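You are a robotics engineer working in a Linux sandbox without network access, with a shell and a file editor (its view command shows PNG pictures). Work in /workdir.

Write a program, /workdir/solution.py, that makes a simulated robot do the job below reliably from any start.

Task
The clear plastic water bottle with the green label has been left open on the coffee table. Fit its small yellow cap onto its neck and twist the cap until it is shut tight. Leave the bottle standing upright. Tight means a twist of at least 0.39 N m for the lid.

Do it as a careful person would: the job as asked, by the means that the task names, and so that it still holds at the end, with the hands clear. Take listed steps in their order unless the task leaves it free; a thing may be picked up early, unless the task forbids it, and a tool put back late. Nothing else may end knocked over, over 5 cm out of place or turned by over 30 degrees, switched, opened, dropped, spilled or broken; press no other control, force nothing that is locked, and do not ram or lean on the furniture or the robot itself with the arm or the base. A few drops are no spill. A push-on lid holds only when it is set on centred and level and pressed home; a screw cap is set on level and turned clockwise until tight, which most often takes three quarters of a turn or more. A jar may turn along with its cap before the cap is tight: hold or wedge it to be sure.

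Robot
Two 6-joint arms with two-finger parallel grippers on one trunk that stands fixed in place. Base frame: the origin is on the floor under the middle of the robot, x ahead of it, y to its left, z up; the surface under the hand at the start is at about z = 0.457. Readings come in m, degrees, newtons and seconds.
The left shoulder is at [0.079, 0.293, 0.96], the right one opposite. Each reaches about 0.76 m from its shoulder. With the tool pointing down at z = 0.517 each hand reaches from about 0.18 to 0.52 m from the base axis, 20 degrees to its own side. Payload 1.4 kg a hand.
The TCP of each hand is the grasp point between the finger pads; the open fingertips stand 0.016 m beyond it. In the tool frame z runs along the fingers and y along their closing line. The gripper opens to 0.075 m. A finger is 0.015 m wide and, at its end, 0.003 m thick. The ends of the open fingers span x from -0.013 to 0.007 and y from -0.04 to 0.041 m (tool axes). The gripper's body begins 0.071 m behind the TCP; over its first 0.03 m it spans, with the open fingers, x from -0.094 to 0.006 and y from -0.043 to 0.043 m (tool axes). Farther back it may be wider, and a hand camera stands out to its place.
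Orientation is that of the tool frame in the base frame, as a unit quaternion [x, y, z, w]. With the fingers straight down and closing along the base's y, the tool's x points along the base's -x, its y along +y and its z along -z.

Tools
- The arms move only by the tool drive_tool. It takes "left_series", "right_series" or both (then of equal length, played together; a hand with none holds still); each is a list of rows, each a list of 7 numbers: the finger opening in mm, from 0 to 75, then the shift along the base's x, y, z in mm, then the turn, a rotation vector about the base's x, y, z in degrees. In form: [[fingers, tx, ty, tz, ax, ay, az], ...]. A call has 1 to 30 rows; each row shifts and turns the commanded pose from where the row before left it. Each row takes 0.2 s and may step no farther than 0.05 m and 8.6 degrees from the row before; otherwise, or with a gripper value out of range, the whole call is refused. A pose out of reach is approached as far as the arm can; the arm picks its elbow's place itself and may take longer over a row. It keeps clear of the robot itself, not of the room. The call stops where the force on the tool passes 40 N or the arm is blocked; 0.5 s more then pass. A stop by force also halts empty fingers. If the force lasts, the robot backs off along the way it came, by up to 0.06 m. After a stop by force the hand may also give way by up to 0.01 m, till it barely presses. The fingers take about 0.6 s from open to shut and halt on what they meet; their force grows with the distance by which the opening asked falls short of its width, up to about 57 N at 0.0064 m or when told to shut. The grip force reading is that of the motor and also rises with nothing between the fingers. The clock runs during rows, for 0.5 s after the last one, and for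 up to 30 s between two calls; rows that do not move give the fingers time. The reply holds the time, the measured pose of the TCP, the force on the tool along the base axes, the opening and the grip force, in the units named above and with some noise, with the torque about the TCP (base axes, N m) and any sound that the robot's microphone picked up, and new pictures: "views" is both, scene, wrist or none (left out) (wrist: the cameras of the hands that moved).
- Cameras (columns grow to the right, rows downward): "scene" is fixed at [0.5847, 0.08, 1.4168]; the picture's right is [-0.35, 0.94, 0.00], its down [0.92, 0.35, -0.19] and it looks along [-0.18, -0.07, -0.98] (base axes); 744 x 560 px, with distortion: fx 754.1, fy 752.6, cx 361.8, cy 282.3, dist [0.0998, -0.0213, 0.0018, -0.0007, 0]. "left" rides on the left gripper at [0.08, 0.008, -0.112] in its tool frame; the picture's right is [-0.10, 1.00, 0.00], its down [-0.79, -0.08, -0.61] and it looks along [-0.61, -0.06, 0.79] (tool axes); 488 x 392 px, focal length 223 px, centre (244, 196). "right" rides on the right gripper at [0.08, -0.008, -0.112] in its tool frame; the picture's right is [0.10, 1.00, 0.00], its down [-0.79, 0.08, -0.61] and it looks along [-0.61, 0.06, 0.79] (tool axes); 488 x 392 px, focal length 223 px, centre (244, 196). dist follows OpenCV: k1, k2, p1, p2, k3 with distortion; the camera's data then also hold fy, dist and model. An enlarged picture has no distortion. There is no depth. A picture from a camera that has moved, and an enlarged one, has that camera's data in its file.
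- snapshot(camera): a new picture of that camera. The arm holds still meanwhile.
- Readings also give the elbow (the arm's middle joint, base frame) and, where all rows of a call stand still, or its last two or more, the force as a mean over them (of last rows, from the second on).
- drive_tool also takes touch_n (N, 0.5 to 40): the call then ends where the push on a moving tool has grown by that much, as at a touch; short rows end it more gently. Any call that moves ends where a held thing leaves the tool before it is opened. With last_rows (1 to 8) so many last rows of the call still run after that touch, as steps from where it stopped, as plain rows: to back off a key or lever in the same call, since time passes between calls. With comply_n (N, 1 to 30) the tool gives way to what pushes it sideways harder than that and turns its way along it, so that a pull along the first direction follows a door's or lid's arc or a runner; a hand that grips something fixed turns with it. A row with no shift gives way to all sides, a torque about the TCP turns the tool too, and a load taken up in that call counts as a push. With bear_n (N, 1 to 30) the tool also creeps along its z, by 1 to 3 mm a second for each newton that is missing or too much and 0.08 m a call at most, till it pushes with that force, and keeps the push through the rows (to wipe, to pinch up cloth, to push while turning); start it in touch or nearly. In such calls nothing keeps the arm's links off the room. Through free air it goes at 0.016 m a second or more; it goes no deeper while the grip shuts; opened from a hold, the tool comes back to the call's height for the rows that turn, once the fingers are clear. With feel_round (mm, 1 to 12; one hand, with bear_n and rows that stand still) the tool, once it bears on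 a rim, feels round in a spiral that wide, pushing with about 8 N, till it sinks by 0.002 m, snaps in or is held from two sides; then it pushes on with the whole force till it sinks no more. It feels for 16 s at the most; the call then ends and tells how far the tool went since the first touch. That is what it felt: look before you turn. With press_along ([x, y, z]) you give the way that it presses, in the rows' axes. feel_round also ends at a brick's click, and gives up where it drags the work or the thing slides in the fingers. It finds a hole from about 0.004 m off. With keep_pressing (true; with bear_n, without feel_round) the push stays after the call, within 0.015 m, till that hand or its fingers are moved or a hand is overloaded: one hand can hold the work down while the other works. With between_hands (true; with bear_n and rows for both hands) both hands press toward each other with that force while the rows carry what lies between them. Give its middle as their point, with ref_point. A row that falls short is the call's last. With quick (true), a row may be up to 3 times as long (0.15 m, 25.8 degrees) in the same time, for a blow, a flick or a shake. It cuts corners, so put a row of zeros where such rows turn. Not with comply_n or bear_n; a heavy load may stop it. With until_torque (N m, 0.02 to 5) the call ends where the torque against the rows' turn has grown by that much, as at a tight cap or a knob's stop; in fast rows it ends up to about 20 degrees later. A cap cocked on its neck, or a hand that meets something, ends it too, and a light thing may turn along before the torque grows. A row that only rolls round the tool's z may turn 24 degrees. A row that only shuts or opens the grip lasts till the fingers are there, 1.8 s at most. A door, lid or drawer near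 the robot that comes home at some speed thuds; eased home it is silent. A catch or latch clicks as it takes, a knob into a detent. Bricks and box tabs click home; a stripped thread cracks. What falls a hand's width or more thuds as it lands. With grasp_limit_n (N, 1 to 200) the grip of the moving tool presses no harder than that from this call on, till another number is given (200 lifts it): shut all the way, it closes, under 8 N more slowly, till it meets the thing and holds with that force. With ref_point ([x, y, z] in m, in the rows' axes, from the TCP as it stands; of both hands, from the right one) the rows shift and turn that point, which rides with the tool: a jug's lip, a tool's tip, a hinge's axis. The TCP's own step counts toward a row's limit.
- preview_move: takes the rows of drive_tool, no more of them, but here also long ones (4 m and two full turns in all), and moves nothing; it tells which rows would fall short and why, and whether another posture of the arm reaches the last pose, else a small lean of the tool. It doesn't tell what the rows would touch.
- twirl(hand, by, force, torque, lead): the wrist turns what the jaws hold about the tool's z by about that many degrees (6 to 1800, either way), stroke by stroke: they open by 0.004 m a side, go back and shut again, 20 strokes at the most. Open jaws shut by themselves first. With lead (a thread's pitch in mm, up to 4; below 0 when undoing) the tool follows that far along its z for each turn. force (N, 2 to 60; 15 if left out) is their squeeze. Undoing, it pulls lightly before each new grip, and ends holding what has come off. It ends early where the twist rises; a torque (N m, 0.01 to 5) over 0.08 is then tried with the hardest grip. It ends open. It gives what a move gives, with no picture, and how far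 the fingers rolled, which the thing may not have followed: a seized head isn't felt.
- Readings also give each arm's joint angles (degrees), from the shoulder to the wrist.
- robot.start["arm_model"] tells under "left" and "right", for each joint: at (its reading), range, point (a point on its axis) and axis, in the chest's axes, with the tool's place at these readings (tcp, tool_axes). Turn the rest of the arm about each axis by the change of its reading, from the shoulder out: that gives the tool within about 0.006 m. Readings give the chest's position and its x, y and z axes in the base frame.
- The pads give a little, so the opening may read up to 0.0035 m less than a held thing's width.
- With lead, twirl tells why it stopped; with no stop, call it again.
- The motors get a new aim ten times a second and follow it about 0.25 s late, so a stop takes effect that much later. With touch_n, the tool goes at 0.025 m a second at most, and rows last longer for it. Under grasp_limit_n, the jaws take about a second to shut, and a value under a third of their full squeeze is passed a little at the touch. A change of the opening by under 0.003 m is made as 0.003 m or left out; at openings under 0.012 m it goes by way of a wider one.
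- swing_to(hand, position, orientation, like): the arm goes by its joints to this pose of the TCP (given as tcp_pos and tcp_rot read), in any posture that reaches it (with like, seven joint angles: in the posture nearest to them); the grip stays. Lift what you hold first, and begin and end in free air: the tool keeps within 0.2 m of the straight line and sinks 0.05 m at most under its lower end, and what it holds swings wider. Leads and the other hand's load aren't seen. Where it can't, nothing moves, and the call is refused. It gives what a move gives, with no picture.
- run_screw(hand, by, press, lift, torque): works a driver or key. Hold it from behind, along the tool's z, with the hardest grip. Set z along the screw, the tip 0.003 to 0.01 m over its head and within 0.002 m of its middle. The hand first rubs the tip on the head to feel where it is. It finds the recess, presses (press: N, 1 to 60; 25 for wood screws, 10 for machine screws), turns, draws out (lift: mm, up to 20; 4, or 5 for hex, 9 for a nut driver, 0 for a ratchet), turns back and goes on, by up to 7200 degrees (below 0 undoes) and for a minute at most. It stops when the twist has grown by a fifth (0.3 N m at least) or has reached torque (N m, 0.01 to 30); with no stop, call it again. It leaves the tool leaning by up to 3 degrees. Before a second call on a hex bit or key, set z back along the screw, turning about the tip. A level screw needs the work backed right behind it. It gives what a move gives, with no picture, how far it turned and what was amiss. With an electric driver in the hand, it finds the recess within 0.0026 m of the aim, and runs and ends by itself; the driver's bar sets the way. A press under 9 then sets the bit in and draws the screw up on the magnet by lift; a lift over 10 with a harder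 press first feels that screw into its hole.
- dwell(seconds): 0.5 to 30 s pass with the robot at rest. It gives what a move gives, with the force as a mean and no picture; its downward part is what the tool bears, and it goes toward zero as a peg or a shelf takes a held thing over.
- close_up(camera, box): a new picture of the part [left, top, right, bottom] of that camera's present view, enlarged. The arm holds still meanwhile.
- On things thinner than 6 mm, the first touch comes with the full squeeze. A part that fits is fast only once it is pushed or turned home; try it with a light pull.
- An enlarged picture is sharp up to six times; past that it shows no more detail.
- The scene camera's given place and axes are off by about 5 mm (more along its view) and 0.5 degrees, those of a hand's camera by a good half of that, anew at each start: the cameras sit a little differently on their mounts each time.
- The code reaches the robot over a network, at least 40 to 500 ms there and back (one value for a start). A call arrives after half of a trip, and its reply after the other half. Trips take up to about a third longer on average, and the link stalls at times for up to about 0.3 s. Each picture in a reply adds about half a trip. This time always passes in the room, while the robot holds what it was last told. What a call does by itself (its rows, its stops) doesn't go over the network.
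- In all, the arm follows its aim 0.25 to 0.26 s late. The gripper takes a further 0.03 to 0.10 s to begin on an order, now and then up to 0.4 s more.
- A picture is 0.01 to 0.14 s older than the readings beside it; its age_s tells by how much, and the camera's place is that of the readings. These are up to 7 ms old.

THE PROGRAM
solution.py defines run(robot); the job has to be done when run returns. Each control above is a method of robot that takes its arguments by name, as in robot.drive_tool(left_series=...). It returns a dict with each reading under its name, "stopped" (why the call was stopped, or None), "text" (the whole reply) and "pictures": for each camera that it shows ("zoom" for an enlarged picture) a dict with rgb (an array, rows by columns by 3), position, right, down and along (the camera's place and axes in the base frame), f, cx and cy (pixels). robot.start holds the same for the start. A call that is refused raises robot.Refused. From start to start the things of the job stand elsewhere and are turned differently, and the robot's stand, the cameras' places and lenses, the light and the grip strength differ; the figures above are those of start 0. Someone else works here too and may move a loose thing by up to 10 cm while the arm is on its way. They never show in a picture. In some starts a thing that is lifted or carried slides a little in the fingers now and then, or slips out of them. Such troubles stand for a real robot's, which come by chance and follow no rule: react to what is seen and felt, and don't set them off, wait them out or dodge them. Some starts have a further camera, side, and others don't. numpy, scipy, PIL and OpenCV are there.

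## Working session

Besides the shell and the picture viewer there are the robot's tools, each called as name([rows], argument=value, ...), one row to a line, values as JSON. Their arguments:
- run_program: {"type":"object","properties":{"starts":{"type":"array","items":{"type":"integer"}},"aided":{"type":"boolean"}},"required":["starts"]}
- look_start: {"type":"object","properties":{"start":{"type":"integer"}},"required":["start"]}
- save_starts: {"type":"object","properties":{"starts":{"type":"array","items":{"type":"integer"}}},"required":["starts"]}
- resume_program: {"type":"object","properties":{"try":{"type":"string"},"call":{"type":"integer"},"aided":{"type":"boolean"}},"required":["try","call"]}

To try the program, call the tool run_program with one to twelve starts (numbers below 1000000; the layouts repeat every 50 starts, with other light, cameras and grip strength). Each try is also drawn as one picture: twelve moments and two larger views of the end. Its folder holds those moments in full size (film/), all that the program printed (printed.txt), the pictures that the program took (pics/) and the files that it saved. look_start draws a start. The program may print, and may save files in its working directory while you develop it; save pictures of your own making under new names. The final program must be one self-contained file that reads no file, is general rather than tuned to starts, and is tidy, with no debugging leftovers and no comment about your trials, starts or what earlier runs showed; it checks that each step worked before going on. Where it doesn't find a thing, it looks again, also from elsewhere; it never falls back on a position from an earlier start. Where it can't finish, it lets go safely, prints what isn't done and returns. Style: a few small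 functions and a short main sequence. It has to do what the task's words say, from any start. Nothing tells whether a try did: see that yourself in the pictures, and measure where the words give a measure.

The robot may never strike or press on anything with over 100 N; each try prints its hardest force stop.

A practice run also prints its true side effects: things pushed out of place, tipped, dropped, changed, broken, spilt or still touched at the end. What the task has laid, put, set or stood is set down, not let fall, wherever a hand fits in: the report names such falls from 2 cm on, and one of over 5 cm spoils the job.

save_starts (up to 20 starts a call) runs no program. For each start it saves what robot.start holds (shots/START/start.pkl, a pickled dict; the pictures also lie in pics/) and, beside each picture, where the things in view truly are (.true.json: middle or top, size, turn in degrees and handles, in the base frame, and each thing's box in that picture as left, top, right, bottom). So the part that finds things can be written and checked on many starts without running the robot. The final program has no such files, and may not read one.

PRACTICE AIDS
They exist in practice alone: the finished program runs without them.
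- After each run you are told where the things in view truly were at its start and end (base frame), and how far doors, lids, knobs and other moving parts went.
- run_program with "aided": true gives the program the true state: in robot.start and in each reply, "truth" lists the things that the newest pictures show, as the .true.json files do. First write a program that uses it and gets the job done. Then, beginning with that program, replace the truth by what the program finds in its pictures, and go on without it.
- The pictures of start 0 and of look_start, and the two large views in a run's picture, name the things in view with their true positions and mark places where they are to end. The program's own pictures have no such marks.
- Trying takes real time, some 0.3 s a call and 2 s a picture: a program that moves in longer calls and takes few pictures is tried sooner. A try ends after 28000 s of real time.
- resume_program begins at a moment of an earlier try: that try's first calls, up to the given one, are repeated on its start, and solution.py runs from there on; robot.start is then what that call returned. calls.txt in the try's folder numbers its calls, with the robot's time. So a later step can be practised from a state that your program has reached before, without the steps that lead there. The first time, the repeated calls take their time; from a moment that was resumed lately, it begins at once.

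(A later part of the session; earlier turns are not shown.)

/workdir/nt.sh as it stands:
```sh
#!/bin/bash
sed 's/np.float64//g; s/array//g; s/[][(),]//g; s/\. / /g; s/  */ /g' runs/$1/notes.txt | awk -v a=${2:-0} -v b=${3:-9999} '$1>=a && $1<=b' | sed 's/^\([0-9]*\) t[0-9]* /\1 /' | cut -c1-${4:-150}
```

```bash
cd /workdir && cat main.py dev.py > solution.py && python3 -c "import solution" && ls flags.txt stop.txt; cat dev.py
```

```text
import pickle, os, sys, time as _t
np.set_printoptions(suppress=True,linewidth=200,precision=1)
class Log:
    def __init__(s, robot):
        s.old=[]; s.r=robot; s.start=robot.start
        if 'arm_model' not in robot.start or robot.start.get('time',1)>0:
            a,n=open('/workdir/replay.txt').read().split(); s.old=pickle.load(open('/workdir/runs/'+a+'/log.pkl','rb'))[:int(n)+1]; s.start=s.old[0][2]
        s.Refused=robot.Refused; s.n=0; s.items=[('start',{},s.start)]; s.things={}; s.f=open('notes.txt','w'); s.see(s.start); s.out=s.start; s.t=0
    def see(s,o):
        for t in o.get('truth') or []: s.things[t['name']]=t
    def __getattr__(s,name):
        def call(**kw):
            s.n+=1
            if s.n<len(s.old): nm,kw,out=s.old[s.n]; assert nm==name,(s.n,name)
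            else:
                try: out=getattr(s.r,name)(**kw)
                except s.Refused as e: s.note('   REFUSED',e); s.n-=1; raise
            s.items.append((name,kw,out)); s.see(out); s.out=out; s.t=out.get('time',s.t)
            if out.get('stopped'): s.note('   STOP',out['stopped'])
            snd=[l for l in out['text'].split('\n') if not l.startswith(('time','left_','right_','chest','head pan','left joints','right joints','stopped')) and 'times;' not in l and 'stops so far' not in l and l.strip() not in ('','taken')]
            if snd and name!='preview_move': s.note('   TEXT',snd)
            return out
        return call
    def note(s,*a): print(s.n,'t%.0f'%s.t,*a,file=s.f); s.f.flush()
    def save(s): pickle.dump(s.items,open('log.pkl','wb'))
    def tr(s):
        t=s.things.get('lid'); b=s.things.get('water bottle')
        f=lambda t:'%s y%d t%s'%(np.round(np.array(t['centre'])*1000).astype(int),t['yaw'],t['tilt']) if t else '-'
        return '| lid %s bot %s'%(f(t),f(b)) if s.things else ''
def mm(v): return np.asarray(v)*1000
def patch(r):
    g=globals()
    def wrap(owner,name,after=None,before=None):
        f=owner[name] if isinstance(owner,dict) else getattr(owner,name)
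        def w(*a,**k):
            if before:
                m=before(*a,**k)
                if m: r.note(*m)
            out=f(*a,**k)
            if after:
                m=after(out,*a,**k)
                if m: r.note(*m)
            return out
        w.__name__=name
        if isinstance(owner,dict): owner[name]=w
        else: setattr(owner,name,w)
    last={}
    def true_aim(o,h,*a,**k):
        if r.n<len(r.old):
            aim=None
            for n,kw,out in r.old[:r.n+1]:
                for row in kw.get(h.name+'_series',[]) if n=='drive_tool' else []: aim=(aim[0]+np.array(row[1:4])/1000,turn(np.radians(row[4:]))@aim[1])
                if aim is None or out.get('stopped') or (h.name+'_series' in kw and n=='drive_tool' and 'out of reach' in out['text']): aim=np.array(out[h.name+'_tcp_pos']),Rotation.from_quat(out[h.name+'_tcp_rot']).as_matrix()
            h.aim=aim
    wrap(Hand,'drive',true_aim)
    wrap(g,'fit_edges',lambda o,*a,**k:last.update(q=o[1],p=o[0]) if len(a[5])!=5 or o[1]>last['q'] else None)
    wrap(g,'likeness',lambda o,*a,**k:last.update(l=o.max()))
    def sg(o,h,*t):
        if len(o)==2:
            l,b=r.things.get('lid'),r.things.get('water bottle'); fw=unit(at_height(h.pose()[1][:,2],0)); M=np.array([fw,np.cross(UP,fw),UP]); f=lambda v:' '.join('%.1f'%x for x in v)
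            tr=''
            if l and b: tr='T '+f(M@(mm(l['centre'])-mm(b['centre'])-[0,0,94]))+' t%s/%s'%(l['tilt'],b['tilt'])
            return ('  rel',f(M@mm(o[0]-o[1])[:3]),'L',f(np.degrees(M@o[0][3:])[:2]),tr,'N',f(M@mm(o[1][:3]-t[1][1])),'lag %.1f'%mm(h.reading[0]-h.aim[0])[2],'ld',f(mm(h.load)),'q',*last['qs'][-2:])
    wrap(g,'sight',sg); last['qs']=[]
    wrap(g,'measure',lambda o,pic,shape,guess,*a,**k:last['qs'].append(int(100*last['q'])) or None if o is not None and shape in (CAP_FROM_ASIDE,COLLAR_FROM_ASIDE) and guess[2]>.6 else ('   measure',shape.name[:7],'ok' if o is not None else 'FAIL',mm(last['p'][:3]),'d',mm(last['p'][:3]-guess),'lean',np.degrees(last['p'][3:5]),'q%.2f l%.2f'%(last['q'],last['l']),r.tr()))
    wrap(g,'match_fingers',lambda o,*a:('   fingers',mm(o) if o is not None else None,'q%.2f'%last['q']))
    wrap(g,'match_grain',lambda o,*a:('   grain',)+((mm(o[0][:3]),np.degrees(o[0][3:]),'sd',mm(np.sqrt(np.diag(o[1]))[:3])) if o else (None,)))
    st=lambda h:(h.name,mm(h.pose()[0]),'lag',mm(h.reading[0]-h.aim[0]),'F',h.reply['ft_force'],'w',h.reply['width'],h.reply['grip_force'])
    tr=[]
    wrap(Hand,'glide',lambda o,h,*a,**k:tr.append(h.pose()[0]))
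    wrap(Hand,'settle',lambda o,h,p,R,within=None,**k:('  settle',h.name,mm(h.pose()[0]),'miss',*[np.round(mm(p-x)).astype(int) for x in tr],'sag',h.sag),lambda *a,**k:tr.clear())
    wrap(Hand,'nudge',lambda o,h,s,*a,**k:('  nudge',mm(s),*st(h)) if np.linalg.norm(s)>.012 or h.tilt()>65 else None)
    wrap(Hand,'grip',lambda o,h,*a:('  grip',a,*st(h)))
    tw=[]
    def wr(o,h,*a):
        m='  wring',o,'idle %.2f'%np.median(a[1]),' '.join('%.2f'%x for x in tw),'w%.4f'%h.reply['width'],r.tr(); tw.clear(); return m
    wrap(g,'twist_of',lambda o,*a:None if tw and tw[-1]==o else tw.append(o)); wrap(g,'wring',wr); wrap(g,'slide_bottle',lambda o,h,s,*a:('  carry',mm(s),r.tr()))
    wrap(Hand,'approach',lambda o,h,p,R,step,*w:('  appr',w,mm(h.pose()[0]),'miss',mm(p-h.pose()[0]),'lag',mm(h.reading[0]-h.aim[0]),'tilt %.1f'%h.tilt(),r.tr()) if w else None)
    wrap(g,'height_over',lambda o,*a:('     happ %.1f'%mm(o),))
    wrap(g,'hook_cap',lambda o,*a:('  hook',o[0],mm(o[1]))); wrap(g,'choose',lambda o,h,*a:('  choose',h.name,'%.1f'%o[0],np.round(o[1],3) if o[1] is not None else None))
    for n in ('prepare','survey','pick_cap','set_cap_on','check_seat','hold_bottle','make_room','tighten','put_bottle_back','withdraw','put_cap_back'):
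        wrap(Job,n,before=lambda *a,n=n:(n.upper(),r.tr()))
    wrap(g,'draw_cap_nearer',before=lambda h,*a:('  DRAW',mm(h.load)))
    if os.path.exists('/workdir/stop.txt'): wrap(Job,open('/workdir/stop.txt').read().strip(),before=lambda *a,**k:(r.note('ENDS',mm(a[0].right.load),r.tr()),sys.exit()))
    flags=open('/workdir/flags.txt').read().split() if os.path.exists('/workdir/flags.txt') else []
    if 'left' in flags:
        wp=g['ways_to_pick']; g['ways_to_pick']=lambda h,*a:wp(h,*a) if h.name=='left' else []
    if 'nodraw' in flags: g['draw_cap_nearer']=lambda h,R:at_height(h.pose()[0]+R@h.load,CAP.height)
    if 'nohook' in flags:
        def no(*a): raise Trouble('forced')
        g['hook_cap']=no; g['SWERVES']=(0,40)
    g['print']=lambda *a,**k:(_print(*a,**k),None if 'file' in k else r.note('PRINT',*a))[0]
_run=run; _print=print
def run(robot):
    r=Log(robot); patch(r)
    try:
        _run(r); r.snapshot(camera='scene'); r.note('END',r.tr())
    except SystemExit: pass
    finally: r.save()ls: cannot access 'flags.txt': No such file or directory
ls: cannot access 'stop.txt': No such file or directory
```

run_program(starts=[428], aided=true)

```text
start 428: the program ran to its end; ended at 242 s after 146 calls; force stops 0; side effects: none; picture: runs/049_start428/film.png
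truly, at the start (base frame, m): water bottle middle [0.46, -0.071, 0.563], turned -29.0 degrees; cologne pump middle [0.416, 0.263, 0.621], slid to -0.0 (shut 0.0, open 0.014); lemon cologne bottle middle [0.424, 0.255, 0.526], turned -135.0 degrees; lid middle [0.552, -0.085, 0.463], turned -135.0 degrees
truly, at the end (base frame, m): water bottle middle [0.459, -0.058, 0.563], turned -29.0 degrees; cologne pump middle [0.416, 0.263, 0.621], slid to -0.0 (shut 0.0, open 0.014); lid middle [0.459, -0.058, 0.667], turned -78.0 degrees; lemon cologne bottle middle [0.424, 0.255, 0.526], turned -135.0 degrees; die middle [0.237, 0.449, 0.471], turned -80.0 degrees; backgammon checker middle [0.188, 0.299, 0.469], turned -135.0 degrees; die middle [0.233, 0.488, 0.471], turned -115.0 degrees; backgammon case middle [0.231, 0.477, 0.471], turned -45.0 degrees; backgammon checker middle [0.163, 0.274, 0.469], turned -135.0 degrees; backgammon checker middle [0.409, 0.519, 0.469], turned -135.0 degrees; turkish delight middle [0.533, 0.406, 0.478], turned -135.0 degrees
truly, parts that move: cologne pump slides from 0 (shut) to 14 (open) mm: -0 at the start, -0 to -0 on the way, -0 at the end; television remote channel three key slides from 0 (shut) to 3 (open) mm: -0 at the start, -0 to -0 on the way, -0 at the end; television remote channel four key slides from 0 (shut) to 3 (open) mm: -0 at the start, -0 to -0 on the way, -0 at the end; television remote channel one key slides from 0 (shut) to 3 (open) mm: -0 at the start, -0 to -0 on the way, -0 at the end; television remote channel two key slides from 0 (shut) to 3 (open) mm: -0 at the start, -0 to -0 on the way, -0 at the end; handset drawer slides from 0 (shut) to 208 (open) mm: 0 at the start, 0 to 0 on the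 way, 0 at the end; air conditioner remote power key slides from 0 (shut) to 3 (open) mm: -0 at the start, -0 to -0 on the way, -0 at the end; air conditioner remote warmer key slides from 0 (shut) to 3 (open) mm: -0 at the start, -0 to -0 on the way, -0 at the end
```

```bash
cd /workdir && python3 sm.py 049; ./nt.sh 049_start428 0 60 190
```

```text
428: [t242 459 -58 667 t0 t0 turned 263] SU4 PI17 c(15.1 67.2 45) SE29 hT CH53 HO54 MA63 c(45.5 20 -3.4 110) CARRY TI74 WF13:.07/.05 WT12:.62/.66 WT2:.58/.68 PU131 CARRY WI136 WI144
0 PREPARE | lid 552 -85 463 y-135 t0 bot 460 -71 563 y-29 t0
0 fingers -2.5 -3.9 -0.3 q0.79
0 grain 5.1 -4.6 -5.8 2 -0.6 -5.5 sd 0.9 0.9 0.8
1 fingers -3.3 -2.2 0.3 q0.80
1 grain 8 -10.6 -3.4 -1.6 3.1 2.9 sd 0.9 0.8 0.7
4 fingers 1 -0.2 -0.1 q0.77
4 grain -3.4 -6.5 -4.8 0.1 -0.4 -0.2 sd 0.8 0.6 0.6
4 SURVEY | lid 552 -85 463 y-135 t0 bot 460 -71 563 y-29 t0
6 measure bottle ok 468.3 -82.1 638.8 d 8.8 -2.1 -18.2 lean -0 -0 q0.93 l0.97 | lid 552 -85 463 y-135 t0 bot 460 -71 563 y-29 t0
7 measure cap FAIL 516.6 291.5 441 d 12.1 8.5 -22.5 lean -0 0 q0.46 l0.98 | lid 552 -85 463 y-135 t0 bot 460 -71 563 y-29 t0
8 measure cap FAIL 279.7 -274.3 443.9 d 4.7 -6.8 -19.6 lean -0 0 q0.35 l0.66 | lid 552 -85 463 y-135 t0 bot 460 -71 563 y-29 t0
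9 measure cap FAIL 444.4 -272.7 494 d -13.6 9.8 30.5 lean 0 -0 q0.27 l0.56 | lid 552 -85 463 y-135 t0 bot 460 -71 563 y-29 t0
11 fingers -0.2 -0.3 -0.6 q0.86
11 grain 1.4 -2.6 4.8 -0.8 0.4 -0 sd 0.7 0.8 0.6
12 measure bottle ok 465.3 -77.3 647.6 d 5.8 2.7 -9.4 lean 0 -0 q0.80 l0.95 | lid 552 -85 463 y-135 t0 bot 460 -71 563 y-29 t0
13 measure cap ok 560.4 -89.9 447.6 d 6.4 0.6 -15.9 lean 0 -0 q0.77 l0.98 | lid 552 -85 463 y-135 t0 bot 460 -71 563 y-29 t0
16 fingers 0.1 -0.1 -1.1 q0.77
16 grain -1.2 2.7 -0.6 0.3 0 0.1 sd 0.5 0.6 0.4
17 measure cap ok 557.8 -104.5 450 d 6.8 -5 -13.5 lean -0 -0 q0.74 l1.00 | lid 552 -85 463 y-135 t0 bot 460 -71 563 y-29 t0
17 PICK_CAP | lid 552 -85 463 y-135 t0 bot 460 -71 563 y-29 t0
20 choose right 15.1 67.2 45 
23 grain -0.5 -3.4 9.4 -0.7 0.8 0 sd 1.2 0.7 1 
24 measure cap ok 552.7 -89.1 457.9 d 2.6 6.2 -5.6 lean 0 -0 q0.65 l0.89 | lid 552 -85 463 y-135 t0 bot 460 -71 563 y-29 t0
25 settle right 551 -96 488.8 miss -1 -1 1 sag 0.1 -0 0.3 -0.1 -0.1 0.1
26 measure cap ok 551.9 -89.4 459.8 d 2.1 7.8 -3.7 lean -0 0 q0.64 l0.96 | lid 552 -85 463 y-135 t0 bot 460 -71 563 y-29 t0
27 settle right 551.4 -89.5 464 miss 1 0 -1 sag 0.1 0.3 -0.5 0.5 -0 0.1
28 grip 0 20 right 550.1 -90.9 461.1 lag 3.8 -1.7 3.9 F 0.1 -0.3 3.7 w 0.0306 16.9
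29 nudge -5.8 -13.8 30 right 532.4 -104.2 480 lag -7.3 -1.1 -7.9 F 5.8 2.3 -8.4 w 0.0306 17.1
29 SET_CAP_ON | lid 530 -95 480 y-136 t2 bot 460 -71 563 y-29 t0
30 nudge 0 0 267 right 541 -103.3 746 lag -1.5 -1 -7.2 F 2.4 1.2 -3.0 w 0.0306 16.6
31 choose right 0.0 28.736
33 grain 0.1 -1.2 -0.1 -0.4 0.4 0.3 sd 0.8 0.7 0.7
34 measure bottle ok 463.9 -79.8 653.1 d 4.3 2.1 -3.9 lean 0 -0 q0.82 l0.88 | lid 455 -75 740 y-175 t1 bot 460 -71 563 y-29 t0
37 rel 1.9 -0.9 37.1 L 0.0 -7.4 T 0.4 -1.4 36.0 t8/0 N -1.5 0.1 1.6 lag 2.8 ld -0.6 -0.0 2.3 q 81 78
39 rel 0.4 -0.9 33.1 L 0.1 -7.8 T -0.5 -0.9 32.0 t8/0 N -0.4 0.2 0.9 lag 3.6 ld -0.2 0.4 2.6 q 81 77
41 rel -0.4 -0.9 28.4 L 0.2 -7.6 T -1.0 -1.8 28.0 t9/0 N -0.3 0.2 0.2 lag 3.9 ld 0.1 0.6 2.6 q 77 79
43 rel -1.2 -0.7 25.1 L 0.1 -8.2 T -1.8 -1.3 24.0 t9/0 N -0.1 0.5 0.3 lag 5.2 ld 0.2 0.6 2.8 q 80 81
45 rel -2.1 -0.7 23.4 L 0.1 -7.8 T -3.2 -1.7 23.0 t9/0 N -0.1 0.1 0.3 lag 5.0 ld 0.3 0.8 2.8 q 79 82
47 rel -2.0 0.1 18.6 L 0.2 -8.6 T -3.6 -0.3 18.0 t9/0 N -0.4 0.0 0.4 lag 6.2 ld 0.3 0.7 2.7 q 80 78
47 happ 18.2
49 rel -0.4 0.1 17.4 L 0.1 -8.3 T -1.4 -0.4 17.0 t9/0 N -0.5 -0.2 0.6 lag 7.1 ld 0.3 0.6 2.8 q 75 82
49 happ 17.3
51 rel 1.2 0.1 15.0 L 0.2 -6.8 T 0.0 0.0 14.0 t8/0 N -2.0 0.2 0.9 lag 7.1 ld 0.3 0.6 2.8 q 76 82
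51 happ 15.2
51 hook True -0.1 0.1 0 
52 grip 55 right 460.2 -81.9 672.5 lag 1.9 -0.1 6.6 F -1.8 -0.6 3.6 w 0.0547 0.0
53 nudge 0 0 30 right 458.2 -83.3 692.6 lag -0.1 -1.4 -2.9 F 2.4 0.5 -3.5 w 0.0547 0.0
53 CHECK_SEAT | lid 459 -72 670 y-175 t0 bot 459 -72 563 y-29 t0
54 rel 1.0 0.0 13.5 L 0.3 0.1 T 0.0 0.0 13.0 t0/0 N -1.2 -0.2 0.9 lag -2.3 ld 0.2 0.6 2.7 q 82 81
54 happ 13.8
54 HOLD_BOTTLE | lid 459 -72 670 y-175 t0 bot 459 -72 563 y-29 t0
55 choose right 0.3 73.6 78 0.6
57 settle right 435.8 -176.3 565.8 miss -2 0 -1 sag -0 0.1 -0.1 0.2 -0.3 -0.2
58 fingers -1.1 0.1 1.2 q0.70
58 grain None
59 measure bottle ok 457.7 -76.9 673.9 d 1.8 10 4.9 lean -0 0 q0.92 l0.93 | lid 459 -72 670 y-175 t0 bot 459 -72 563 y-29 t0
60 settle right 444.3 -126.3 566.1 miss -1 -1 -1 sag -0 0.1 -0.1 0.3 -0.1 -0.4
```

run_program(starts=[478,528,453,503,450,455,460,454,464,477], aided=true)

```text
start 478: the program ran to its end; ended at 212 s after 143 calls; force stops 0; side effects: none; picture: runs/050_start478/film.png
truly, at the start (base frame, m): water bottle middle [0.46, -0.071, 0.563], turned -29.0 degrees; cologne pump middle [0.416, 0.263, 0.621], slid to -0.0 (shut 0.0, open 0.014); lemon cologne bottle middle [0.424, 0.255, 0.526], turned -135.0 degrees; lid middle [0.552, -0.085, 0.463], turned -135.0 degrees; television remote channel three key middle [0.624, 0.132, 0.477], slid to -0.0 (shut 0.0, open 0.003); television remote channel four key middle [0.641, 0.115, 0.477], slid to -0.0 (shut 0.0, open 0.003); television remote channel one key middle [0.641, 0.148, 0.477], slid to -0.0 (shut 0.0, open 0.003); television remote channel two key middle [0.658, 0.132, 0.477], slid to -0.0 (shut 0.0, open 0.003)
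truly, at the end (base frame, m): water bottle middle [0.457, -0.057, 0.563], turned -28.0 degrees; cologne pump middle [0.416, 0.263, 0.621], slid to -0.0 (shut 0.0, open 0.014); lid middle [0.457, -0.057, 0.667], turned -75.0 degrees; lemon cologne bottle middle [0.424, 0.255, 0.526], turned -135.0 degrees; die middle [0.237, 0.449, 0.471], turned -80.0 degrees; backgammon checker middle [0.188, 0.299, 0.469], turned -135.0 degrees; backgammon checker middle [0.163, 0.274, 0.469], turned -135.0 degrees; die middle [0.233, 0.488, 0.471], turned -115.0 degrees; backgammon case middle [0.231, 0.477, 0.471], turned -45.0 degrees; turkish delight middle [0.533, 0.406, 0.478], turned -135.0 degrees; backgammon checker middle [0.409, 0.519, 0.469], turned -135.0 degrees; turkish delight middle [0.554, 0.385, 0.478], turned -119.0 degrees
truly, parts that move: cologne pump slides from 0 (shut) to 14 (open) mm: -0 at the start, -0 to -0 on the way, -0 at the end; television remote channel three key slides from 0 (shut) to 3 (open) mm: -0 at the start, -0 to -0 on the way, -0 at the end; television remote channel four key slides from 0 (shut) to 3 (open) mm: -0 at the start, -0 to -0 on the way, -0 at the end; television remote channel one key slides from 0 (shut) to 3 (open) mm: -0 at the start, -0 to -0 on the way, -0 at the end; television remote channel two key slides from 0 (shut) to 3 (open) mm: -0 at the start, -0 to -0 on the way, -0 at the end; handset drawer slides from 0 (shut) to 208 (open) mm: 0 at the start, 0 to 0 on the way, 0 at the end; air conditioner remote power key slides from 0 (shut) to 3 (open) mm: -0 at the start, -0 to -0 on the way, -0 at the end; air conditioner remote warmer key slides from 0 (shut) to 3 (open) mm: -0 at the start, -0 to -0 on the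 way, -0 at the end

start 528: the program ran to its end; ended at 227 s after 139 calls; force stops 0; side effects: none; picture: runs/050_start528/film.png
truly, at the start (base frame, m): water bottle middle [0.46, -0.071, 0.563], turned -29.0 degrees; cologne pump middle [0.416, 0.263, 0.621], slid to -0.0 (shut 0.0, open 0.014); lemon cologne bottle middle [0.424, 0.255, 0.526], turned -135.0 degrees; lid middle [0.552, -0.085, 0.463], turned -135.0 degrees
truly, at the end (base frame, m): water bottle middle [0.46, -0.058, 0.563], turned -29.0 degrees; cologne pump middle [0.416, 0.263, 0.621], slid to -0.0 (shut 0.0, open 0.014); lid middle [0.46, -0.058, 0.667], turned -76.0 degrees; lemon cologne bottle middle [0.424, 0.255, 0.526], turned -135.0 degrees; die middle [0.237, 0.449, 0.471], turned -80.0 degrees; backgammon checker middle [0.188, 0.299, 0.469], turned -135.0 degrees; die middle [0.233, 0.488, 0.471], turned -115.0 degrees; backgammon case middle [0.231, 0.477, 0.471], turned -45.0 degrees; backgammon checker middle [0.163, 0.274, 0.469], turned -135.0 degrees; backgammon checker middle [0.409, 0.519, 0.469], turned -135.0 degrees; turkish delight middle [0.533, 0.406, 0.478], turned -135.0 degrees; turkish delight middle [0.554, 0.385, 0.478], turned -119.0 degrees
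truly, parts that move: cologne pump slides from 0 (shut) to 14 (open) mm: -0 at the start, -0 to -0 on the way, -0 at the end; television remote channel three key slides from 0 (shut) to 3 (open) mm: -0 at the start, -0 to -0 on the way, -0 at the end; television remote channel four key slides from 0 (shut) to 3 (open) mm: -0 at the start, -0 to -0 on the way, -0 at the end; handset drawer slides from 0 (shut) to 208 (open) mm: 0 at the start, 0 to 0 on the way, 0 at the end; television remote channel one key slides from 0 (shut) to 3 (open) mm: -0 at the start, -0 to -0 on the way, -0 at the end; television remote channel two key slides from 0 (shut) to 3 (open) mm: -0 at the start, -0 to -0 on the way, -0 at the end; air conditioner remote power key slides from 0 (shut) to 3 (open) mm: -0 at the start, -0 to -0 on the way, -0 at the end; air conditioner remote warmer key slides from 0 (shut) to 3 (open) mm: -0 at the start, -0 to -0 on the way, -0 at the end

start 453: the program ran to its end; ended at 232 s after 157 calls; force stops 0; side effects: none; picture: runs/050_start453/film.png
truly, at the start (base frame, m): water bottle middle [0.593, 0.05, 0.563], turned -73.0 degrees; cologne pump middle [0.452, 0.298, 0.621], slid to -0.0 (shut 0.0, open 0.014); lemon cologne bottle middle [0.46, 0.29, 0.526], turned -135.0 degrees; turkish delight middle [0.59, 0.42, 0.478], turned -119.0 degrees; turkish delight middle [0.611, 0.399, 0.478], turned -103.0 degrees; backgammon checker middle [0.224, 0.334, 0.469], turned -135.0 degrees; turkish delight middle [0.569, 0.441, 0.478], turned -135.0 degrees; television remote channel three key middle [0.659, 0.167, 0.477], slid to -0.0 (shut 0.0, open 0.003)
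truly, at the end (base frame, m): water bottle middle [0.584, 0.056, 0.563], turned -72.0 degrees; cologne pump middle [0.452, 0.298, 0.621], slid to -0.0 (shut 0.0, open 0.014); lemon cologne bottle middle [0.46, 0.29, 0.526], turned -135.0 degrees; lid middle [0.584, 0.056, 0.667], turned -29.0 degrees; backgammon checker middle [0.224, 0.334, 0.469], turned -135.0 degrees; backgammon checker middle [0.199, 0.309, 0.469], turned -135.0 degrees; die middle [0.272, 0.484, 0.471], turned -80.0 degrees; die middle [0.269, 0.523, 0.471], turned -115.0 degrees; backgammon case middle [0.266, 0.512, 0.471], turned -45.0 degrees
truly, parts that move: cologne pump slides from 0 (shut) to 14 (open) mm: -0 at the start, -0 to -0 on the way, -0 at the end; television remote channel three key slides from 0 (shut) to 3 (open) mm: -0 at the start, -0 to -0 on the way, -0 at the end; television remote channel four key slides from 0 (shut) to 3 (open) mm: -0 at the start, -0 to -0 on the way, -0 at the end; television remote channel one key slides from 0 (shut) to 3 (open) mm: -0 at the start, -0 to -0 on the way, -0 at the end; television remote channel two key slides from 0 (shut) to 3 (open) mm: -0 at the start, -0 to -0 on the way, -0 at the end; air conditioner remote power key slides from 0 (shut) to 3 (open) mm: -0 at the start, -0 to -0 on the way, -0 at the end; television remote last channel key slides from 0 (shut) to 3 (open) mm: -0 at the start, -0 to -0 on the way, -0 at the end; television remote softer key slides from 0 (shut) to 3 (open) mm: -0 at the start, -0 to -0 on the way, -0 at the end

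start 503: the program ran to its end; ended at 246 s after 160 calls; force stops 0; side effects: none; picture: runs/050_start503/film.png
truly, at the start (base frame, m): water bottle middle [0.593, 0.05, 0.563], turned -73.0 degrees; cologne pump middle [0.452, 0.298, 0.621], slid to -0.0 (shut 0.0, open 0.014); lemon cologne bottle middle [0.46, 0.29, 0.526], turned -135.0 degrees; lid middle [0.587, -0.049, 0.463], turned -135.0 degrees; backgammon checker middle [0.199, 0.309, 0.469], turned -135.0 degrees; backgammon checker middle [0.224, 0.334, 0.469], turned -135.0 degrees; television remote channel three key middle [0.659, 0.167, 0.477], slid to -0.0 (shut 0.0, open 0.003)
truly, at the end (base frame, m): water bottle middle [0.583, 0.054, 0.563], turned -72.0 degrees; cologne pump middle [0.452, 0.298, 0.621], slid to -0.0 (shut 0.0, open 0.014); lemon cologne bottle middle [0.46, 0.29, 0.526], turned -135.0 degrees; backgammon checker middle [0.224, 0.334, 0.469], turned -135.0 degrees; backgammon checker middle [0.199, 0.309, 0.469], turned -135.0 degrees; die middle [0.272, 0.484, 0.471], turned -80.0 degrees; lid middle [0.583, 0.054, 0.667], turned -25.0 degrees; die middle [0.269, 0.523, 0.471], turned -115.0 degrees; backgammon case middle [0.266, 0.512, 0.471], turned -45.0 degrees
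truly, parts that move: cologne pump slides from 0 (shut) to 14 (open) mm: -0 at the start, -0 to -0 on the way, -0 at the end; television remote channel three key slides from 0 (shut) to 3 (open) mm: -0 at the start, -0 to -0 on the way, -0 at the end; television remote channel four key slides from 0 (shut) to 3 (open) mm: -0 at the start, -0 to -0 on the way, -0 at the end; television remote channel one key slides from 0 (shut) to 3 (open) mm: -0 at the start, -0 to -0 on the way, -0 at the end; television remote channel two key slides from 0 (shut) to 3 (open) mm: -0 at the start, -0 to -0 on the way, -0 at the end; air conditioner remote power key slides from 0 (shut) to 3 (open) mm: -0 at the start, -0 to -0 on the way, -0 at the end; air conditioner remote warmer key slides from 0 (shut) to 3 (open) mm: -0 at the start, -0 to -0 on the way, -0 at the end; air conditioner remote cooler key slides from 0 (shut) to 3 (open) mm: -0 at the start, -0 to -0 on the way, -0 at the end

start 450: the program ran to its end; ended at 257 s after 154 calls; force stops 0; side effects: none; picture: runs/050_start450/film.png
truly, at the start (base frame, m): water bottle middle [0.564, 0.136, 0.563], turned 72.0 degrees; cologne pump middle [0.452, 0.298, 0.621], slid to -0.0 (shut 0.0, open 0.014); lemon cologne bottle middle [0.46, 0.29, 0.526], turned -135.0 degrees; backgammon checker middle [0.224, 0.334, 0.469], turned -135.0 degrees; backgammon checker middle [0.199, 0.309, 0.469], turned -135.0 degrees
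truly, at the end (base frame, m): water bottle middle [0.557, 0.129, 0.563], turned 68.0 degrees; cologne pump middle [0.452, 0.298, 0.621], slid to -0.0 (shut 0.0, open 0.014); lid middle [0.557, 0.129, 0.667], turned -24.0 degrees; lemon cologne bottle middle [0.46, 0.29, 0.526], turned -135.0 degrees; backgammon checker middle [0.224, 0.334, 0.469], turned -135.0 degrees; backgammon checker middle [0.199, 0.309, 0.469], turned -135.0 degrees; die middle [0.272, 0.484, 0.471], turned -80.0 degrees; die middle [0.269, 0.523, 0.471], turned -115.0 degrees; backgammon case middle [0.266, 0.512, 0.471], turned -45.0 degrees
truly, parts that move: cologne pump slides from 0 (shut) to 14 (open) mm: -0 at the start, -0 to -0 on the way, -0 at the end; television remote channel three key slides from 0 (shut) to 3 (open) mm: -0 at the start, -0 to -0 on the way, -0 at the end; television remote channel four key slides from 0 (shut) to 3 (open) mm: -0 at the start, -0 to -0 on the way, -0 at the end; television remote channel one key slides from 0 (shut) to 3 (open) mm: -0 at the start, -0 to -0 on the way, -0 at the end; television remote channel two key slides from 0 (shut) to 3 (open) mm: -0 at the start, -0 to -0 on the way, -0 at the end; air conditioner remote power key slides from 0 (shut) to 3 (open) mm: -0 at the start, -0 to -0 on the way, -0 at the end; television remote last channel key slides from 0 (shut) to 3 (open) mm: -0 at the start, -0 to -0 on the way, -0 at the end; air conditioner remote warmer key slides from 0 (shut) to 3 (open) mm: -0 at the start, -0 to -0 on the way, -0 at the end

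start 455: the program ran to its end; ended at 243 s after 140 calls; force stops 0; side effects: none; picture: runs/050_start455/film.png
truly, at the start (base frame, m): water bottle middle [0.576, 0.067, 0.563], turned 155.0 degrees; cologne pump middle [0.381, 0.298, 0.621], slid to -0.0 (shut 0.0, open 0.014); lemon cologne bottle middle [0.389, 0.29, 0.526], turned -135.0 degrees
truly, at the end (base frame, m): water bottle middle [0.566, 0.069, 0.563], turned 153.0 degrees; cologne pump middle [0.381, 0.298, 0.621], slid to -0.0 (shut 0.0, open 0.014); lemon cologne bottle middle [0.389, 0.29, 0.526], turned -135.0 degrees; lid middle [0.566, 0.069, 0.667], turned -37.0 degrees; turkish delight middle [0.498, 0.441, 0.478], turned -135.0 degrees; backgammon checker middle [0.153, 0.334, 0.469], turned -135.0 degrees; turkish delight middle [0.519, 0.42, 0.478], turned -119.0 degrees; turkish delight middle [0.54, 0.399, 0.478], turned -103.0 degrees; backgammon checker middle [0.128, 0.309, 0.469], turned -135.0 degrees; turkish delight middle [0.52, 0.464, 0.478], turned -127.0 degrees; turkish delight middle [0.541, 0.443, 0.478], turned -111.0 degrees
truly, parts that move: cologne pump slides from 0 (shut) to 14 (open) mm: -0 at the start, -0 to -0 on the way, -0 at the end; television remote channel four key slides from 0 (shut) to 3 (open) mm: -0 at the start, -0 to -0 on the way, -0 at the end; television remote channel three key slides from 0 (shut) to 3 (open) mm: -0 at the start, -0 to -0 on the way, -0 at the end; television remote channel two key slides from 0 (shut) to 3 (open) mm: -0 at the start, -0 to -0 on the way, -0 at the end; television remote channel one key slides from 0 (shut) to 3 (open) mm: -0 at the start, -0 to -0 on the way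, -0 at the end; air conditioner remote power key slides from 0 (shut) to 3 (open) mm: -0 at the start, -0 to -0 on the way, -0 at the end; television remote last channel key slides from 0 (shut) to 3 (open) mm: -0 at the start, -0 to -0 on the way, -0 at the end; television remote softer key slides from 0 (shut) to 3 (open) mm: -0 at the start, -0 to -0 on the way, -0 at the end

start 460: the program ran to its end; ended at 205 s after 132 calls; force stops 0; side effects: none; picture: runs/050_start460/film.png
truly, at the start (base frame, m): water bottle middle [0.417, 0.004, 0.563], turned -178.0 degrees; cologne pump middle [0.345, 0.263, 0.621], slid to -0.0 (shut 0.0, open 0.014); lemon cologne bottle middle [0.354, 0.255, 0.526], turned -135.0 degrees; lid middle [0.481, -0.085, 0.463], turned -135.0 degrees
truly, at the end (base frame, m): water bottle middle [0.417, 0.005, 0.563], turned -179.0 degrees; cologne pump middle [0.345, 0.263, 0.621], slid to -0.0 (shut 0.0, open 0.014); lemon cologne bottle middle [0.354, 0.255, 0.526], turned -135.0 degrees; lid middle [0.417, 0.005, 0.667], turned -26.0 degrees; turkish delight middle [0.462, 0.406, 0.478], turned -135.0 degrees; turkish delight middle [0.484, 0.385, 0.478], turned -119.0 degrees; turkish delight middle [0.505, 0.363, 0.478], turned -103.0 degrees; turkish delight middle [0.485, 0.429, 0.478], turned -127.0 degrees; turkish delight middle [0.506, 0.407, 0.478], turned -111.0 degrees; meze plate middle [0.495, 0.396, 0.47], turned -135.0 degrees; turkish delight middle [0.528, 0.386, 0.478], turned -96.0 degrees; backgammon checker middle [0.338, 0.519, 0.469], turned -135.0 degrees; die middle [0.166, 0.449, 0.471], turned -80.0 degrees; backgammon checker middle [0.118, 0.299, 0.469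], turned -135.0 degrees; backgammon checker middle [0.363, 0.544, 0.469], turned -135.0 degrees
truly, parts that move: cologne pump slides from 0 (shut) to 14 (open) mm: -0 at the start, -0 to -0 on the way, -0 at the end; television remote channel three key slides from 0 (shut) to 3 (open) mm: -0 at the start, -0 to -0 on the way, -0 at the end; television remote channel four key slides from 0 (shut) to 3 (open) mm: -0 at the start, -0 to -0 on the way, -0 at the end; television remote channel one key slides from 0 (shut) to 3 (open) mm: -0 at the start, -0 to -0 on the way, -0 at the end; television remote channel two key slides from 0 (shut) to 3 (open) mm: -0 at the start, -0 to -0 on the way, -0 at the end; television remote softer key slides from 0 (shut) to 3 (open) mm: -0 at the start, -0 to -0 on the way, -0 at the end; television remote last channel key slides from 0 (shut) to 3 (open) mm: -0 at the start, -0 to -0 on the way, -0 at the end; handset drawer slides from 0 (shut) to 208 (open) mm: 0 at the start, 0 to 0 on the way, 0 at the end

start 454: the program ran to its end; ended at 174 s after 119 calls; force stops 0; side effects: none; picture: runs/050_start454/film.png
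truly, at the start (base frame, m): water bottle middle [0.452, 0.05, 0.563], turned 114.0 degrees; cologne pump middle [0.416, 0.333, 0.621], slid to -0.0 (shut 0.0, open 0.014); lemon cologne bottle middle [0.424, 0.325, 0.526], turned -135.0 degrees; television remote channel three key middle [0.624, 0.202, 0.477], slid to -0.0 (shut 0.0, open 0.003); television remote channel four key middle [0.641, 0.185, 0.477], slid to -0.0 (shut 0.0, open 0.003); television remote channel one key middle [0.641, 0.219, 0.477], slid to -0.0 (shut 0.0, open 0.003); television remote channel two key middle [0.658, 0.202, 0.477], slid to -0.0 (shut 0.0, open 0.003); lid middle [0.552, -0.014, 0.463], turned -135.0 degrees; television remote softer key middle [0.662, 0.24, 0.477], slid to -0.0 (shut 0.0, open 0.003); television remote last channel key middle [0.679, 0.223, 0.477], slid to -0.0 (shut 0.0, open 0.003); television remote louder key middle [0.684, 0.263, 0.477], slid to -0.0 (shut 0.0, open 0.003)
truly, at the end (base frame, m): water bottle middle [0.453, 0.051, 0.563], turned 112.0 degrees; cologne pump middle [0.416, 0.333, 0.621], slid to -0.0 (shut 0.0, open 0.014); lemon cologne bottle middle [0.424, 0.325, 0.526], turned -135.0 degrees; lid middle [0.453, 0.051, 0.667], turned -37.0 degrees; backgammon checker middle [0.188, 0.369, 0.469], turned -135.0 degrees; backgammon checker middle [0.163, 0.344, 0.469], turned -135.0 degrees; die middle [0.237, 0.52, 0.471], turned -80.0 degrees
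truly, parts that move: cologne pump slides from 0 (shut) to 14 (open) mm: -0 at the start, -0 to -0 on the way, -0 at the end; television remote channel three key slides from 0 (shut) to 3 (open) mm: -0 at the start, -0 to -0 on the way, -0 at the end; television remote channel four key slides from 0 (shut) to 3 (open) mm: -0 at the start, -0 to -0 on the way, -0 at the end; television remote channel one key slides from 0 (shut) to 3 (open) mm: -0 at the start, -0 to -0 on the way, -0 at the end; television remote channel two key slides from 0 (shut) to 3 (open) mm: -0 at the start, -0 to -0 on the way, -0 at the end; television remote softer key slides from 0 (shut) to 3 (open) mm: -0 at the start, -0 to -0 on the way, -0 at the end; television remote last channel key slides from 0 (shut) to 3 (open) mm: -0 at the start, -0 to -0 on the way, -0 at the end; television remote louder key slides from 0 (shut) to 3 (open) mm: -0 at the start, -0 to -0 on the way, -0 at the end

start 464: the program ran to its end; ended at 192 s after 126 calls; force stops 0; side effects: none; picture: runs/050_start464/film.png
truly, at the start (base frame, m): water bottle middle [0.47, 0.207, 0.563], turned -21.0 degrees; cologne pump middle [0.381, 0.369, 0.621], slid to -0.0 (shut 0.0, open 0.014); lemon cologne bottle middle [0.389, 0.361, 0.526], turned -135.0 degrees; lid middle [0.516, 0.021, 0.463], turned -135.0 degrees; television remote channel three key middle [0.588, 0.238, 0.477], slid to -0.0 (shut 0.0, open 0.003); television remote channel one key middle [0.605, 0.255, 0.477], slid to -0.0 (shut 0.0, open 0.003); television remote channel four key middle [0.605, 0.221, 0.477], slid to -0.0 (shut 0.0, open 0.003); television remote softer key middle [0.626, 0.276,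 0.477], slid to -0.0 (shut 0.0, open 0.003); television remote channel two key middle [0.622, 0.238, 0.477], slid to -0.0 (shut 0.0, open 0.003); turkish delight middle [0.54, 0.47, 0.478], turned -103.0 degrees; turkish delight middle [0.519, 0.491, 0.478], turned -119.0 degrees; turkish delight middle [0.498, 0.512, 0.478], turned -135.0 degrees; television remote last channel key middle [0.643, 0.259, 0.477], slid to -0.0 (shut 0.0, open 0.003); television remote louder key middle [0.649, 0.298, 0.477], slid to -0.0 (shut 0.0, open 0.003); television remote middle [0.643, 0.276, 0.466], turned -45.0 degrees; turkish delight middle [0.563, 0.492, 0.478], turned -96.0 degrees
truly, at the end (base frame, m): water bottle middle [0.472, 0.206, 0.563], turned -26.0 degrees; cologne pump middle [0.381, 0.369, 0.621], slid to -0.0 (shut 0.0, open 0.014); lid middle [0.472, 0.206, 0.667], turned -29.0 degrees; lemon cologne bottle middle [0.389, 0.361, 0.526], turned -135.0 degrees; backgammon checker middle [0.153, 0.405, 0.469], turned -135.0 degrees; backgammon checker middle [0.128, 0.38, 0.469], turned -135.0 degrees
truly, parts that move: cologne pump slides from 0 (shut) to 14 (open) mm: -0 at the start, -0 to -0 on the way, -0 at the end; television remote channel three key slides from 0 (shut) to 3 (open) mm: -0 at the start, -0 to -0 on the way, -0 at the end; television remote channel one key slides from 0 (shut) to 3 (open) mm: -0 at the start, -0 to -0 on the way, -0 at the end; television remote channel four key slides from 0 (shut) to 3 (open) mm: -0 at the start, -0 to -0 on the way, -0 at the end; television remote softer key slides from 0 (shut) to 3 (open) mm: -0 at the start, -0 to -0 on the way, -0 at the end; television remote channel two key slides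 from 0 (shut) to 3 (open) mm: -0 at the start, -0 to -0 on the way, -0 at the end; television remote last channel key slides from 0 (shut) to 3 (open) mm: -0 at the start, -0 to -0 on the way, -0 at the end; television remote louder key slides from 0 (shut) to 3 (open) mm: -0 at the start, -0 to -0 on the way, -0 at the end

start 477: the program ran to its end; ended at 209 s after 131 calls; force stops 0; side effects: none; picture: runs/050_start477/film.png
truly, at the start (base frame, m): water bottle middle [0.467, 0.215, 0.563], turned 116.0 degrees; cologne pump middle [0.416, 0.333, 0.621], slid to -0.0 (shut 0.0, open 0.014); lemon cologne bottle middle [0.424, 0.325, 0.526], turned -135.0 degrees
truly, at the end (base frame, m): water bottle middle [0.468, 0.213, 0.563], turned 111.0 degrees; cologne pump middle [0.416, 0.333, 0.621], slid to -0.0 (shut 0.0, open 0.014); lid middle [0.468, 0.213, 0.667], turned -27.0 degrees; lemon cologne bottle middle [0.424, 0.325, 0.526], turned -135.0 degrees; backgammon checker middle [0.188, 0.369, 0.469], turned -135.0 degrees; backgammon checker middle [0.163, 0.344, 0.469], turned -135.0 degrees; die middle [0.237, 0.52, 0.471], turned -80.0 degrees
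truly, parts that move: cologne pump slides from 0 (shut) to 14 (open) mm: -0 at the start, -0 to -0 on the way, -0 at the end; television remote channel three key slides from 0 (shut) to 3 (open) mm: -0 at the start, -0 to -0 on the way, -0 at the end; television remote channel four key slides from 0 (shut) to 3 (open) mm: -0 at the start, -0 to -0 on the way, -0 at the end; air conditioner remote power key slides from 0 (shut) to 3 (open) mm: -0 at the start, -0 to -0 on the way, -0 at the end; television remote channel two key slides from 0 (shut) to 3 (open) mm: -0 at the start, -0 to -0 on the way, -0 at the end; television remote channel one key slides from 0 (shut) to 3 (open) mm: -0 at the start, -0 to -0 on the way, -0 at the end; television remote last channel key slides from 0 (shut) to 3 (open) mm: -0 at the start, -0 to -0 on the way, -0 at the end; air conditioner remote warmer key slides from 0 (shut) to 3 (open) mm: -0 at the start, -0 to -0 on the way, -0 at the end
```

```bash
cd /workdir && cp main.py main_v13.py && python3 sm.py 050
```

```text
450: [t256 557 129 667 t0 t0 turned 264] SU4 PI11 SE21 hT CH47 HO48 c(7.7 56.8 82 0.6) MA75 c(7.5 20 52.6 140) CARRY TI86 WF13:.10/.06 WT13:.62/.68 WT2:.53/.73 PU139 CARRY WI144 WI152
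453: [t232 584 56 667 t0 t0 turned 263] SU4 PI11 c(12.3 26.8 48) DRAW -4.1 -0. 7.7 SE38 hT CH62 HO63 MA75 c(276 20 14.9 110) CARRY TI86 WF13:.13/.10 WT14:.60/.71 WT2:.53/.71 PU142 CARRY WI147 WI155
454: [t173 453 51 667 t0 t0 turned 260] SU4 PI11 SE21 hT CH45 HO46 MA55 TI56 WF13:.11/.02 WT11:.54/.65 WT2:.52/.62 WI107 WI117
455: [t242 566 69 667 t0 t0 turned 263] SU4 PI11 SE21 hT CH45 HO46 MA59 c(214 20 16.1 110) CARRY TI70 WF13:.01/.00 WT14:.52/.62 WT2:.64/.73 PU125 CARRY WI130 WI138
460: [t204 417 5 667 t0 t0 turned 264] SU4 PI23 SE33 hT CH53 HO54 MA65 TI66 WF13:.07/.07 WT12:.62/.74 WT2:.56/.68 WI120 WI130
464: [t191 472 206 667 t0 t0 turned 263] SU4 PI11 SE21 hT CH43 HO44 MA58 TI59 WF13:.06/.04 WT14:.56/.67 WT2:.55/.64 WI114 WI124
477: [t209 468 213 667 t0 t0 turned 262] SU4 PI11 SE21 hT CH41 HO42 c(7.7 67.2 82 0.6) MA67 TI68 WF13:.09/.10 WT12:.58/.59 WT2:.56/.65 WI119 WI129
478: [t212 457 -57 667 t0 t0 turned 262] SU4 PI17 c(13 68.5 45) SE29 hT CH51 HO52 MA61 c(47.5 20 -2.2 110) CARRY TI72 WF13:.08/.14 WT11:.51/.61 WT2:.52/.64 PU128 CARRY WI133 WI141
503: [t245 583 54 667 t0 t0 turned 265] SU4 PI11 c(19.5 24.8 48) DRAW -3.5 0. 9.3 SE39 hT CH61 HO62 c(2.7 32.6 78 0.6) MA77 c(378 20 45.2 140) CARRY TI89 WF13:.06/.08 WT13:.63/.74 WT2:.61/.73 PU144 CARRY WI150 WI158
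528: [t227 460 -58 667 t0 t0 turned 263] SU4 PI15 c(16.9 66.7 45) SE27 hT CH49 HO50 MA59 c(132 20 -3.5 110) CARRY TI70 WF13:.06/.12 WT12:.61/.70 WT2:.59/.68 T:can't take that pose from this posture 0.0@123 PU124 CARRY WI129 WI137
```

```bash
cd /workdir && echo nohook > flags.txt && awk 'length>120' main.py | wc -l
```

```text
0
```

run_program(starts=[504], aided=true)

```text
start 504: the program ran to its end; ended at 106 s after 78 calls; force stops 0; side effects: none; picture: runs/051_start504/film.png
truly, at the start (base frame, m): water bottle middle [0.452, 0.05, 0.563], turned 114.0 degrees; cologne pump middle [0.416, 0.333, 0.621], slid to -0.0 (shut 0.0, open 0.014); lemon cologne bottle middle [0.424, 0.325, 0.526], turned -135.0 degrees; lid middle [0.552, -0.014, 0.463], turned -135.0 degrees; backgammon checker middle [0.188, 0.369, 0.469], turned -135.0 degrees; backgammon checker middle [0.163, 0.344, 0.469], turned -135.0 degrees; television remote channel three key middle [0.624, 0.202, 0.477], slid to -0.0 (shut 0.0, open 0.003); television remote channel four key middle [0.641, 0.185, 0.477], slid to -0.0 (shut 0.0, open 0.003); television remote channel one key middle [0.641, 0.219, 0.477], slid to -0.0 (shut 0.0, open 0.003)
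truly, at the end (base frame, m): water bottle middle [0.452, 0.05, 0.563], turned 114.0 degrees; cologne pump middle [0.416, 0.333, 0.621], slid to -0.0 (shut 0.0, open 0.014); lemon cologne bottle middle [0.424, 0.325, 0.526], turned -135.0 degrees; backgammon checker middle [0.188, 0.369, 0.469], turned -135.0 degrees; backgammon checker middle [0.163, 0.344, 0.469], turned -135.0 degrees; die middle [0.237, 0.52, 0.471], turned -80.0 degrees
truly, parts that move: cologne pump slides from 0 (shut) to 14 (open) mm: -0 at the start, -0 to -0 on the way, -0 at the end; television remote channel three key slides from 0 (shut) to 3 (open) mm: -0 at the start, -0 to -0 on the way, -0 at the end; television remote channel four key slides from 0 (shut) to 3 (open) mm: -0 at the start, -0 to -0 on the way, -0 at the end; television remote channel one key slides from 0 (shut) to 3 (open) mm: -0 at the start, -0 to -0 on the way, -0 at the end; air conditioner remote power key slides from 0 (shut) to 3 (open) mm: -0 at the start, -0 to -0 on the way, -0 at the end; television remote channel two key slides from 0 (shut) to 3 (open) mm: -0 at the start, -0 to -0 on the way, -0 at the end; television remote last channel key slides from 0 (shut) to 3 (open) mm: -0 at the start, -0 to -0 on the way, -0 at the end; air conditioner remote warmer key slides from 0 (shut) to 3 (open) mm: -0 at the start, -0 to -0 on the way, -0 at the end
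close_bottle: forced
close_bottle: forced
Not done: the cap is not on tight.
```

```bash
cd /workdir && rm flags.txt && tail -12 runs/051_start504/notes.txt | cut -c1-200
```

```text
67 t82   rel -1.7 0.3 23.4 L -0.0 -6.6 T -2.1 0.9 23.0 t7/0 N -0.1 0.2 0.1 lag 3.6 ld -0.1 0.5 -0.0 q 80 86
67 t82 PRINT close_bottle: forced
67 t82 WITHDRAW | lid [451  48 680] y-93 t7 bot [452  50 563] y114 t0
68 t84   nudge [ 0.   0.  70.8] right [442.2  43.7 736.4] lag [-0.5  1.3 -6.1] F [4.4, 4.0, -3.0] w 0.0306 16.3
69 t87 PUT_CAP_BACK | lid [ 339 -322  851] y-140 t39 bot [452  50 563] y114 t0
72 t96   settle right [538.9 -16.1 478.4] miss [-4 -3 -1] [-2  1  2] sag [-0.2  0.1  0.1  0.1 -0.2 -0. ]
74 t98   settle right [538.5 -15.8 462.9] miss [0 1 2] [-1  1  1] sag [-0.2  0.1  0.1  0.  -0.2 -0. ]
74 t98 WITHDRAW | lid [550 -13 467] y-135 t0 bot [452  50 563] y114 t0
75 t99   grip (55,) right [538.9 -15.7 463. ] lag [-2.   1.6 -0.8] F [2.4, 2.0, -1.4] w 0.0547 0.1
76 t102   nudge [  0.   0. 284.] right [543.9 -16.6 739.9] lag [-0.5 -1.4 -6.5] F [3.9, 2.8, -2.9] w 0.0547 0.0
77 t106 PRINT Not done: the cap is not on tight.
78 t106 END | lid [550 -13 463] y-135 t0 bot [452  50 563] y114 t0
```

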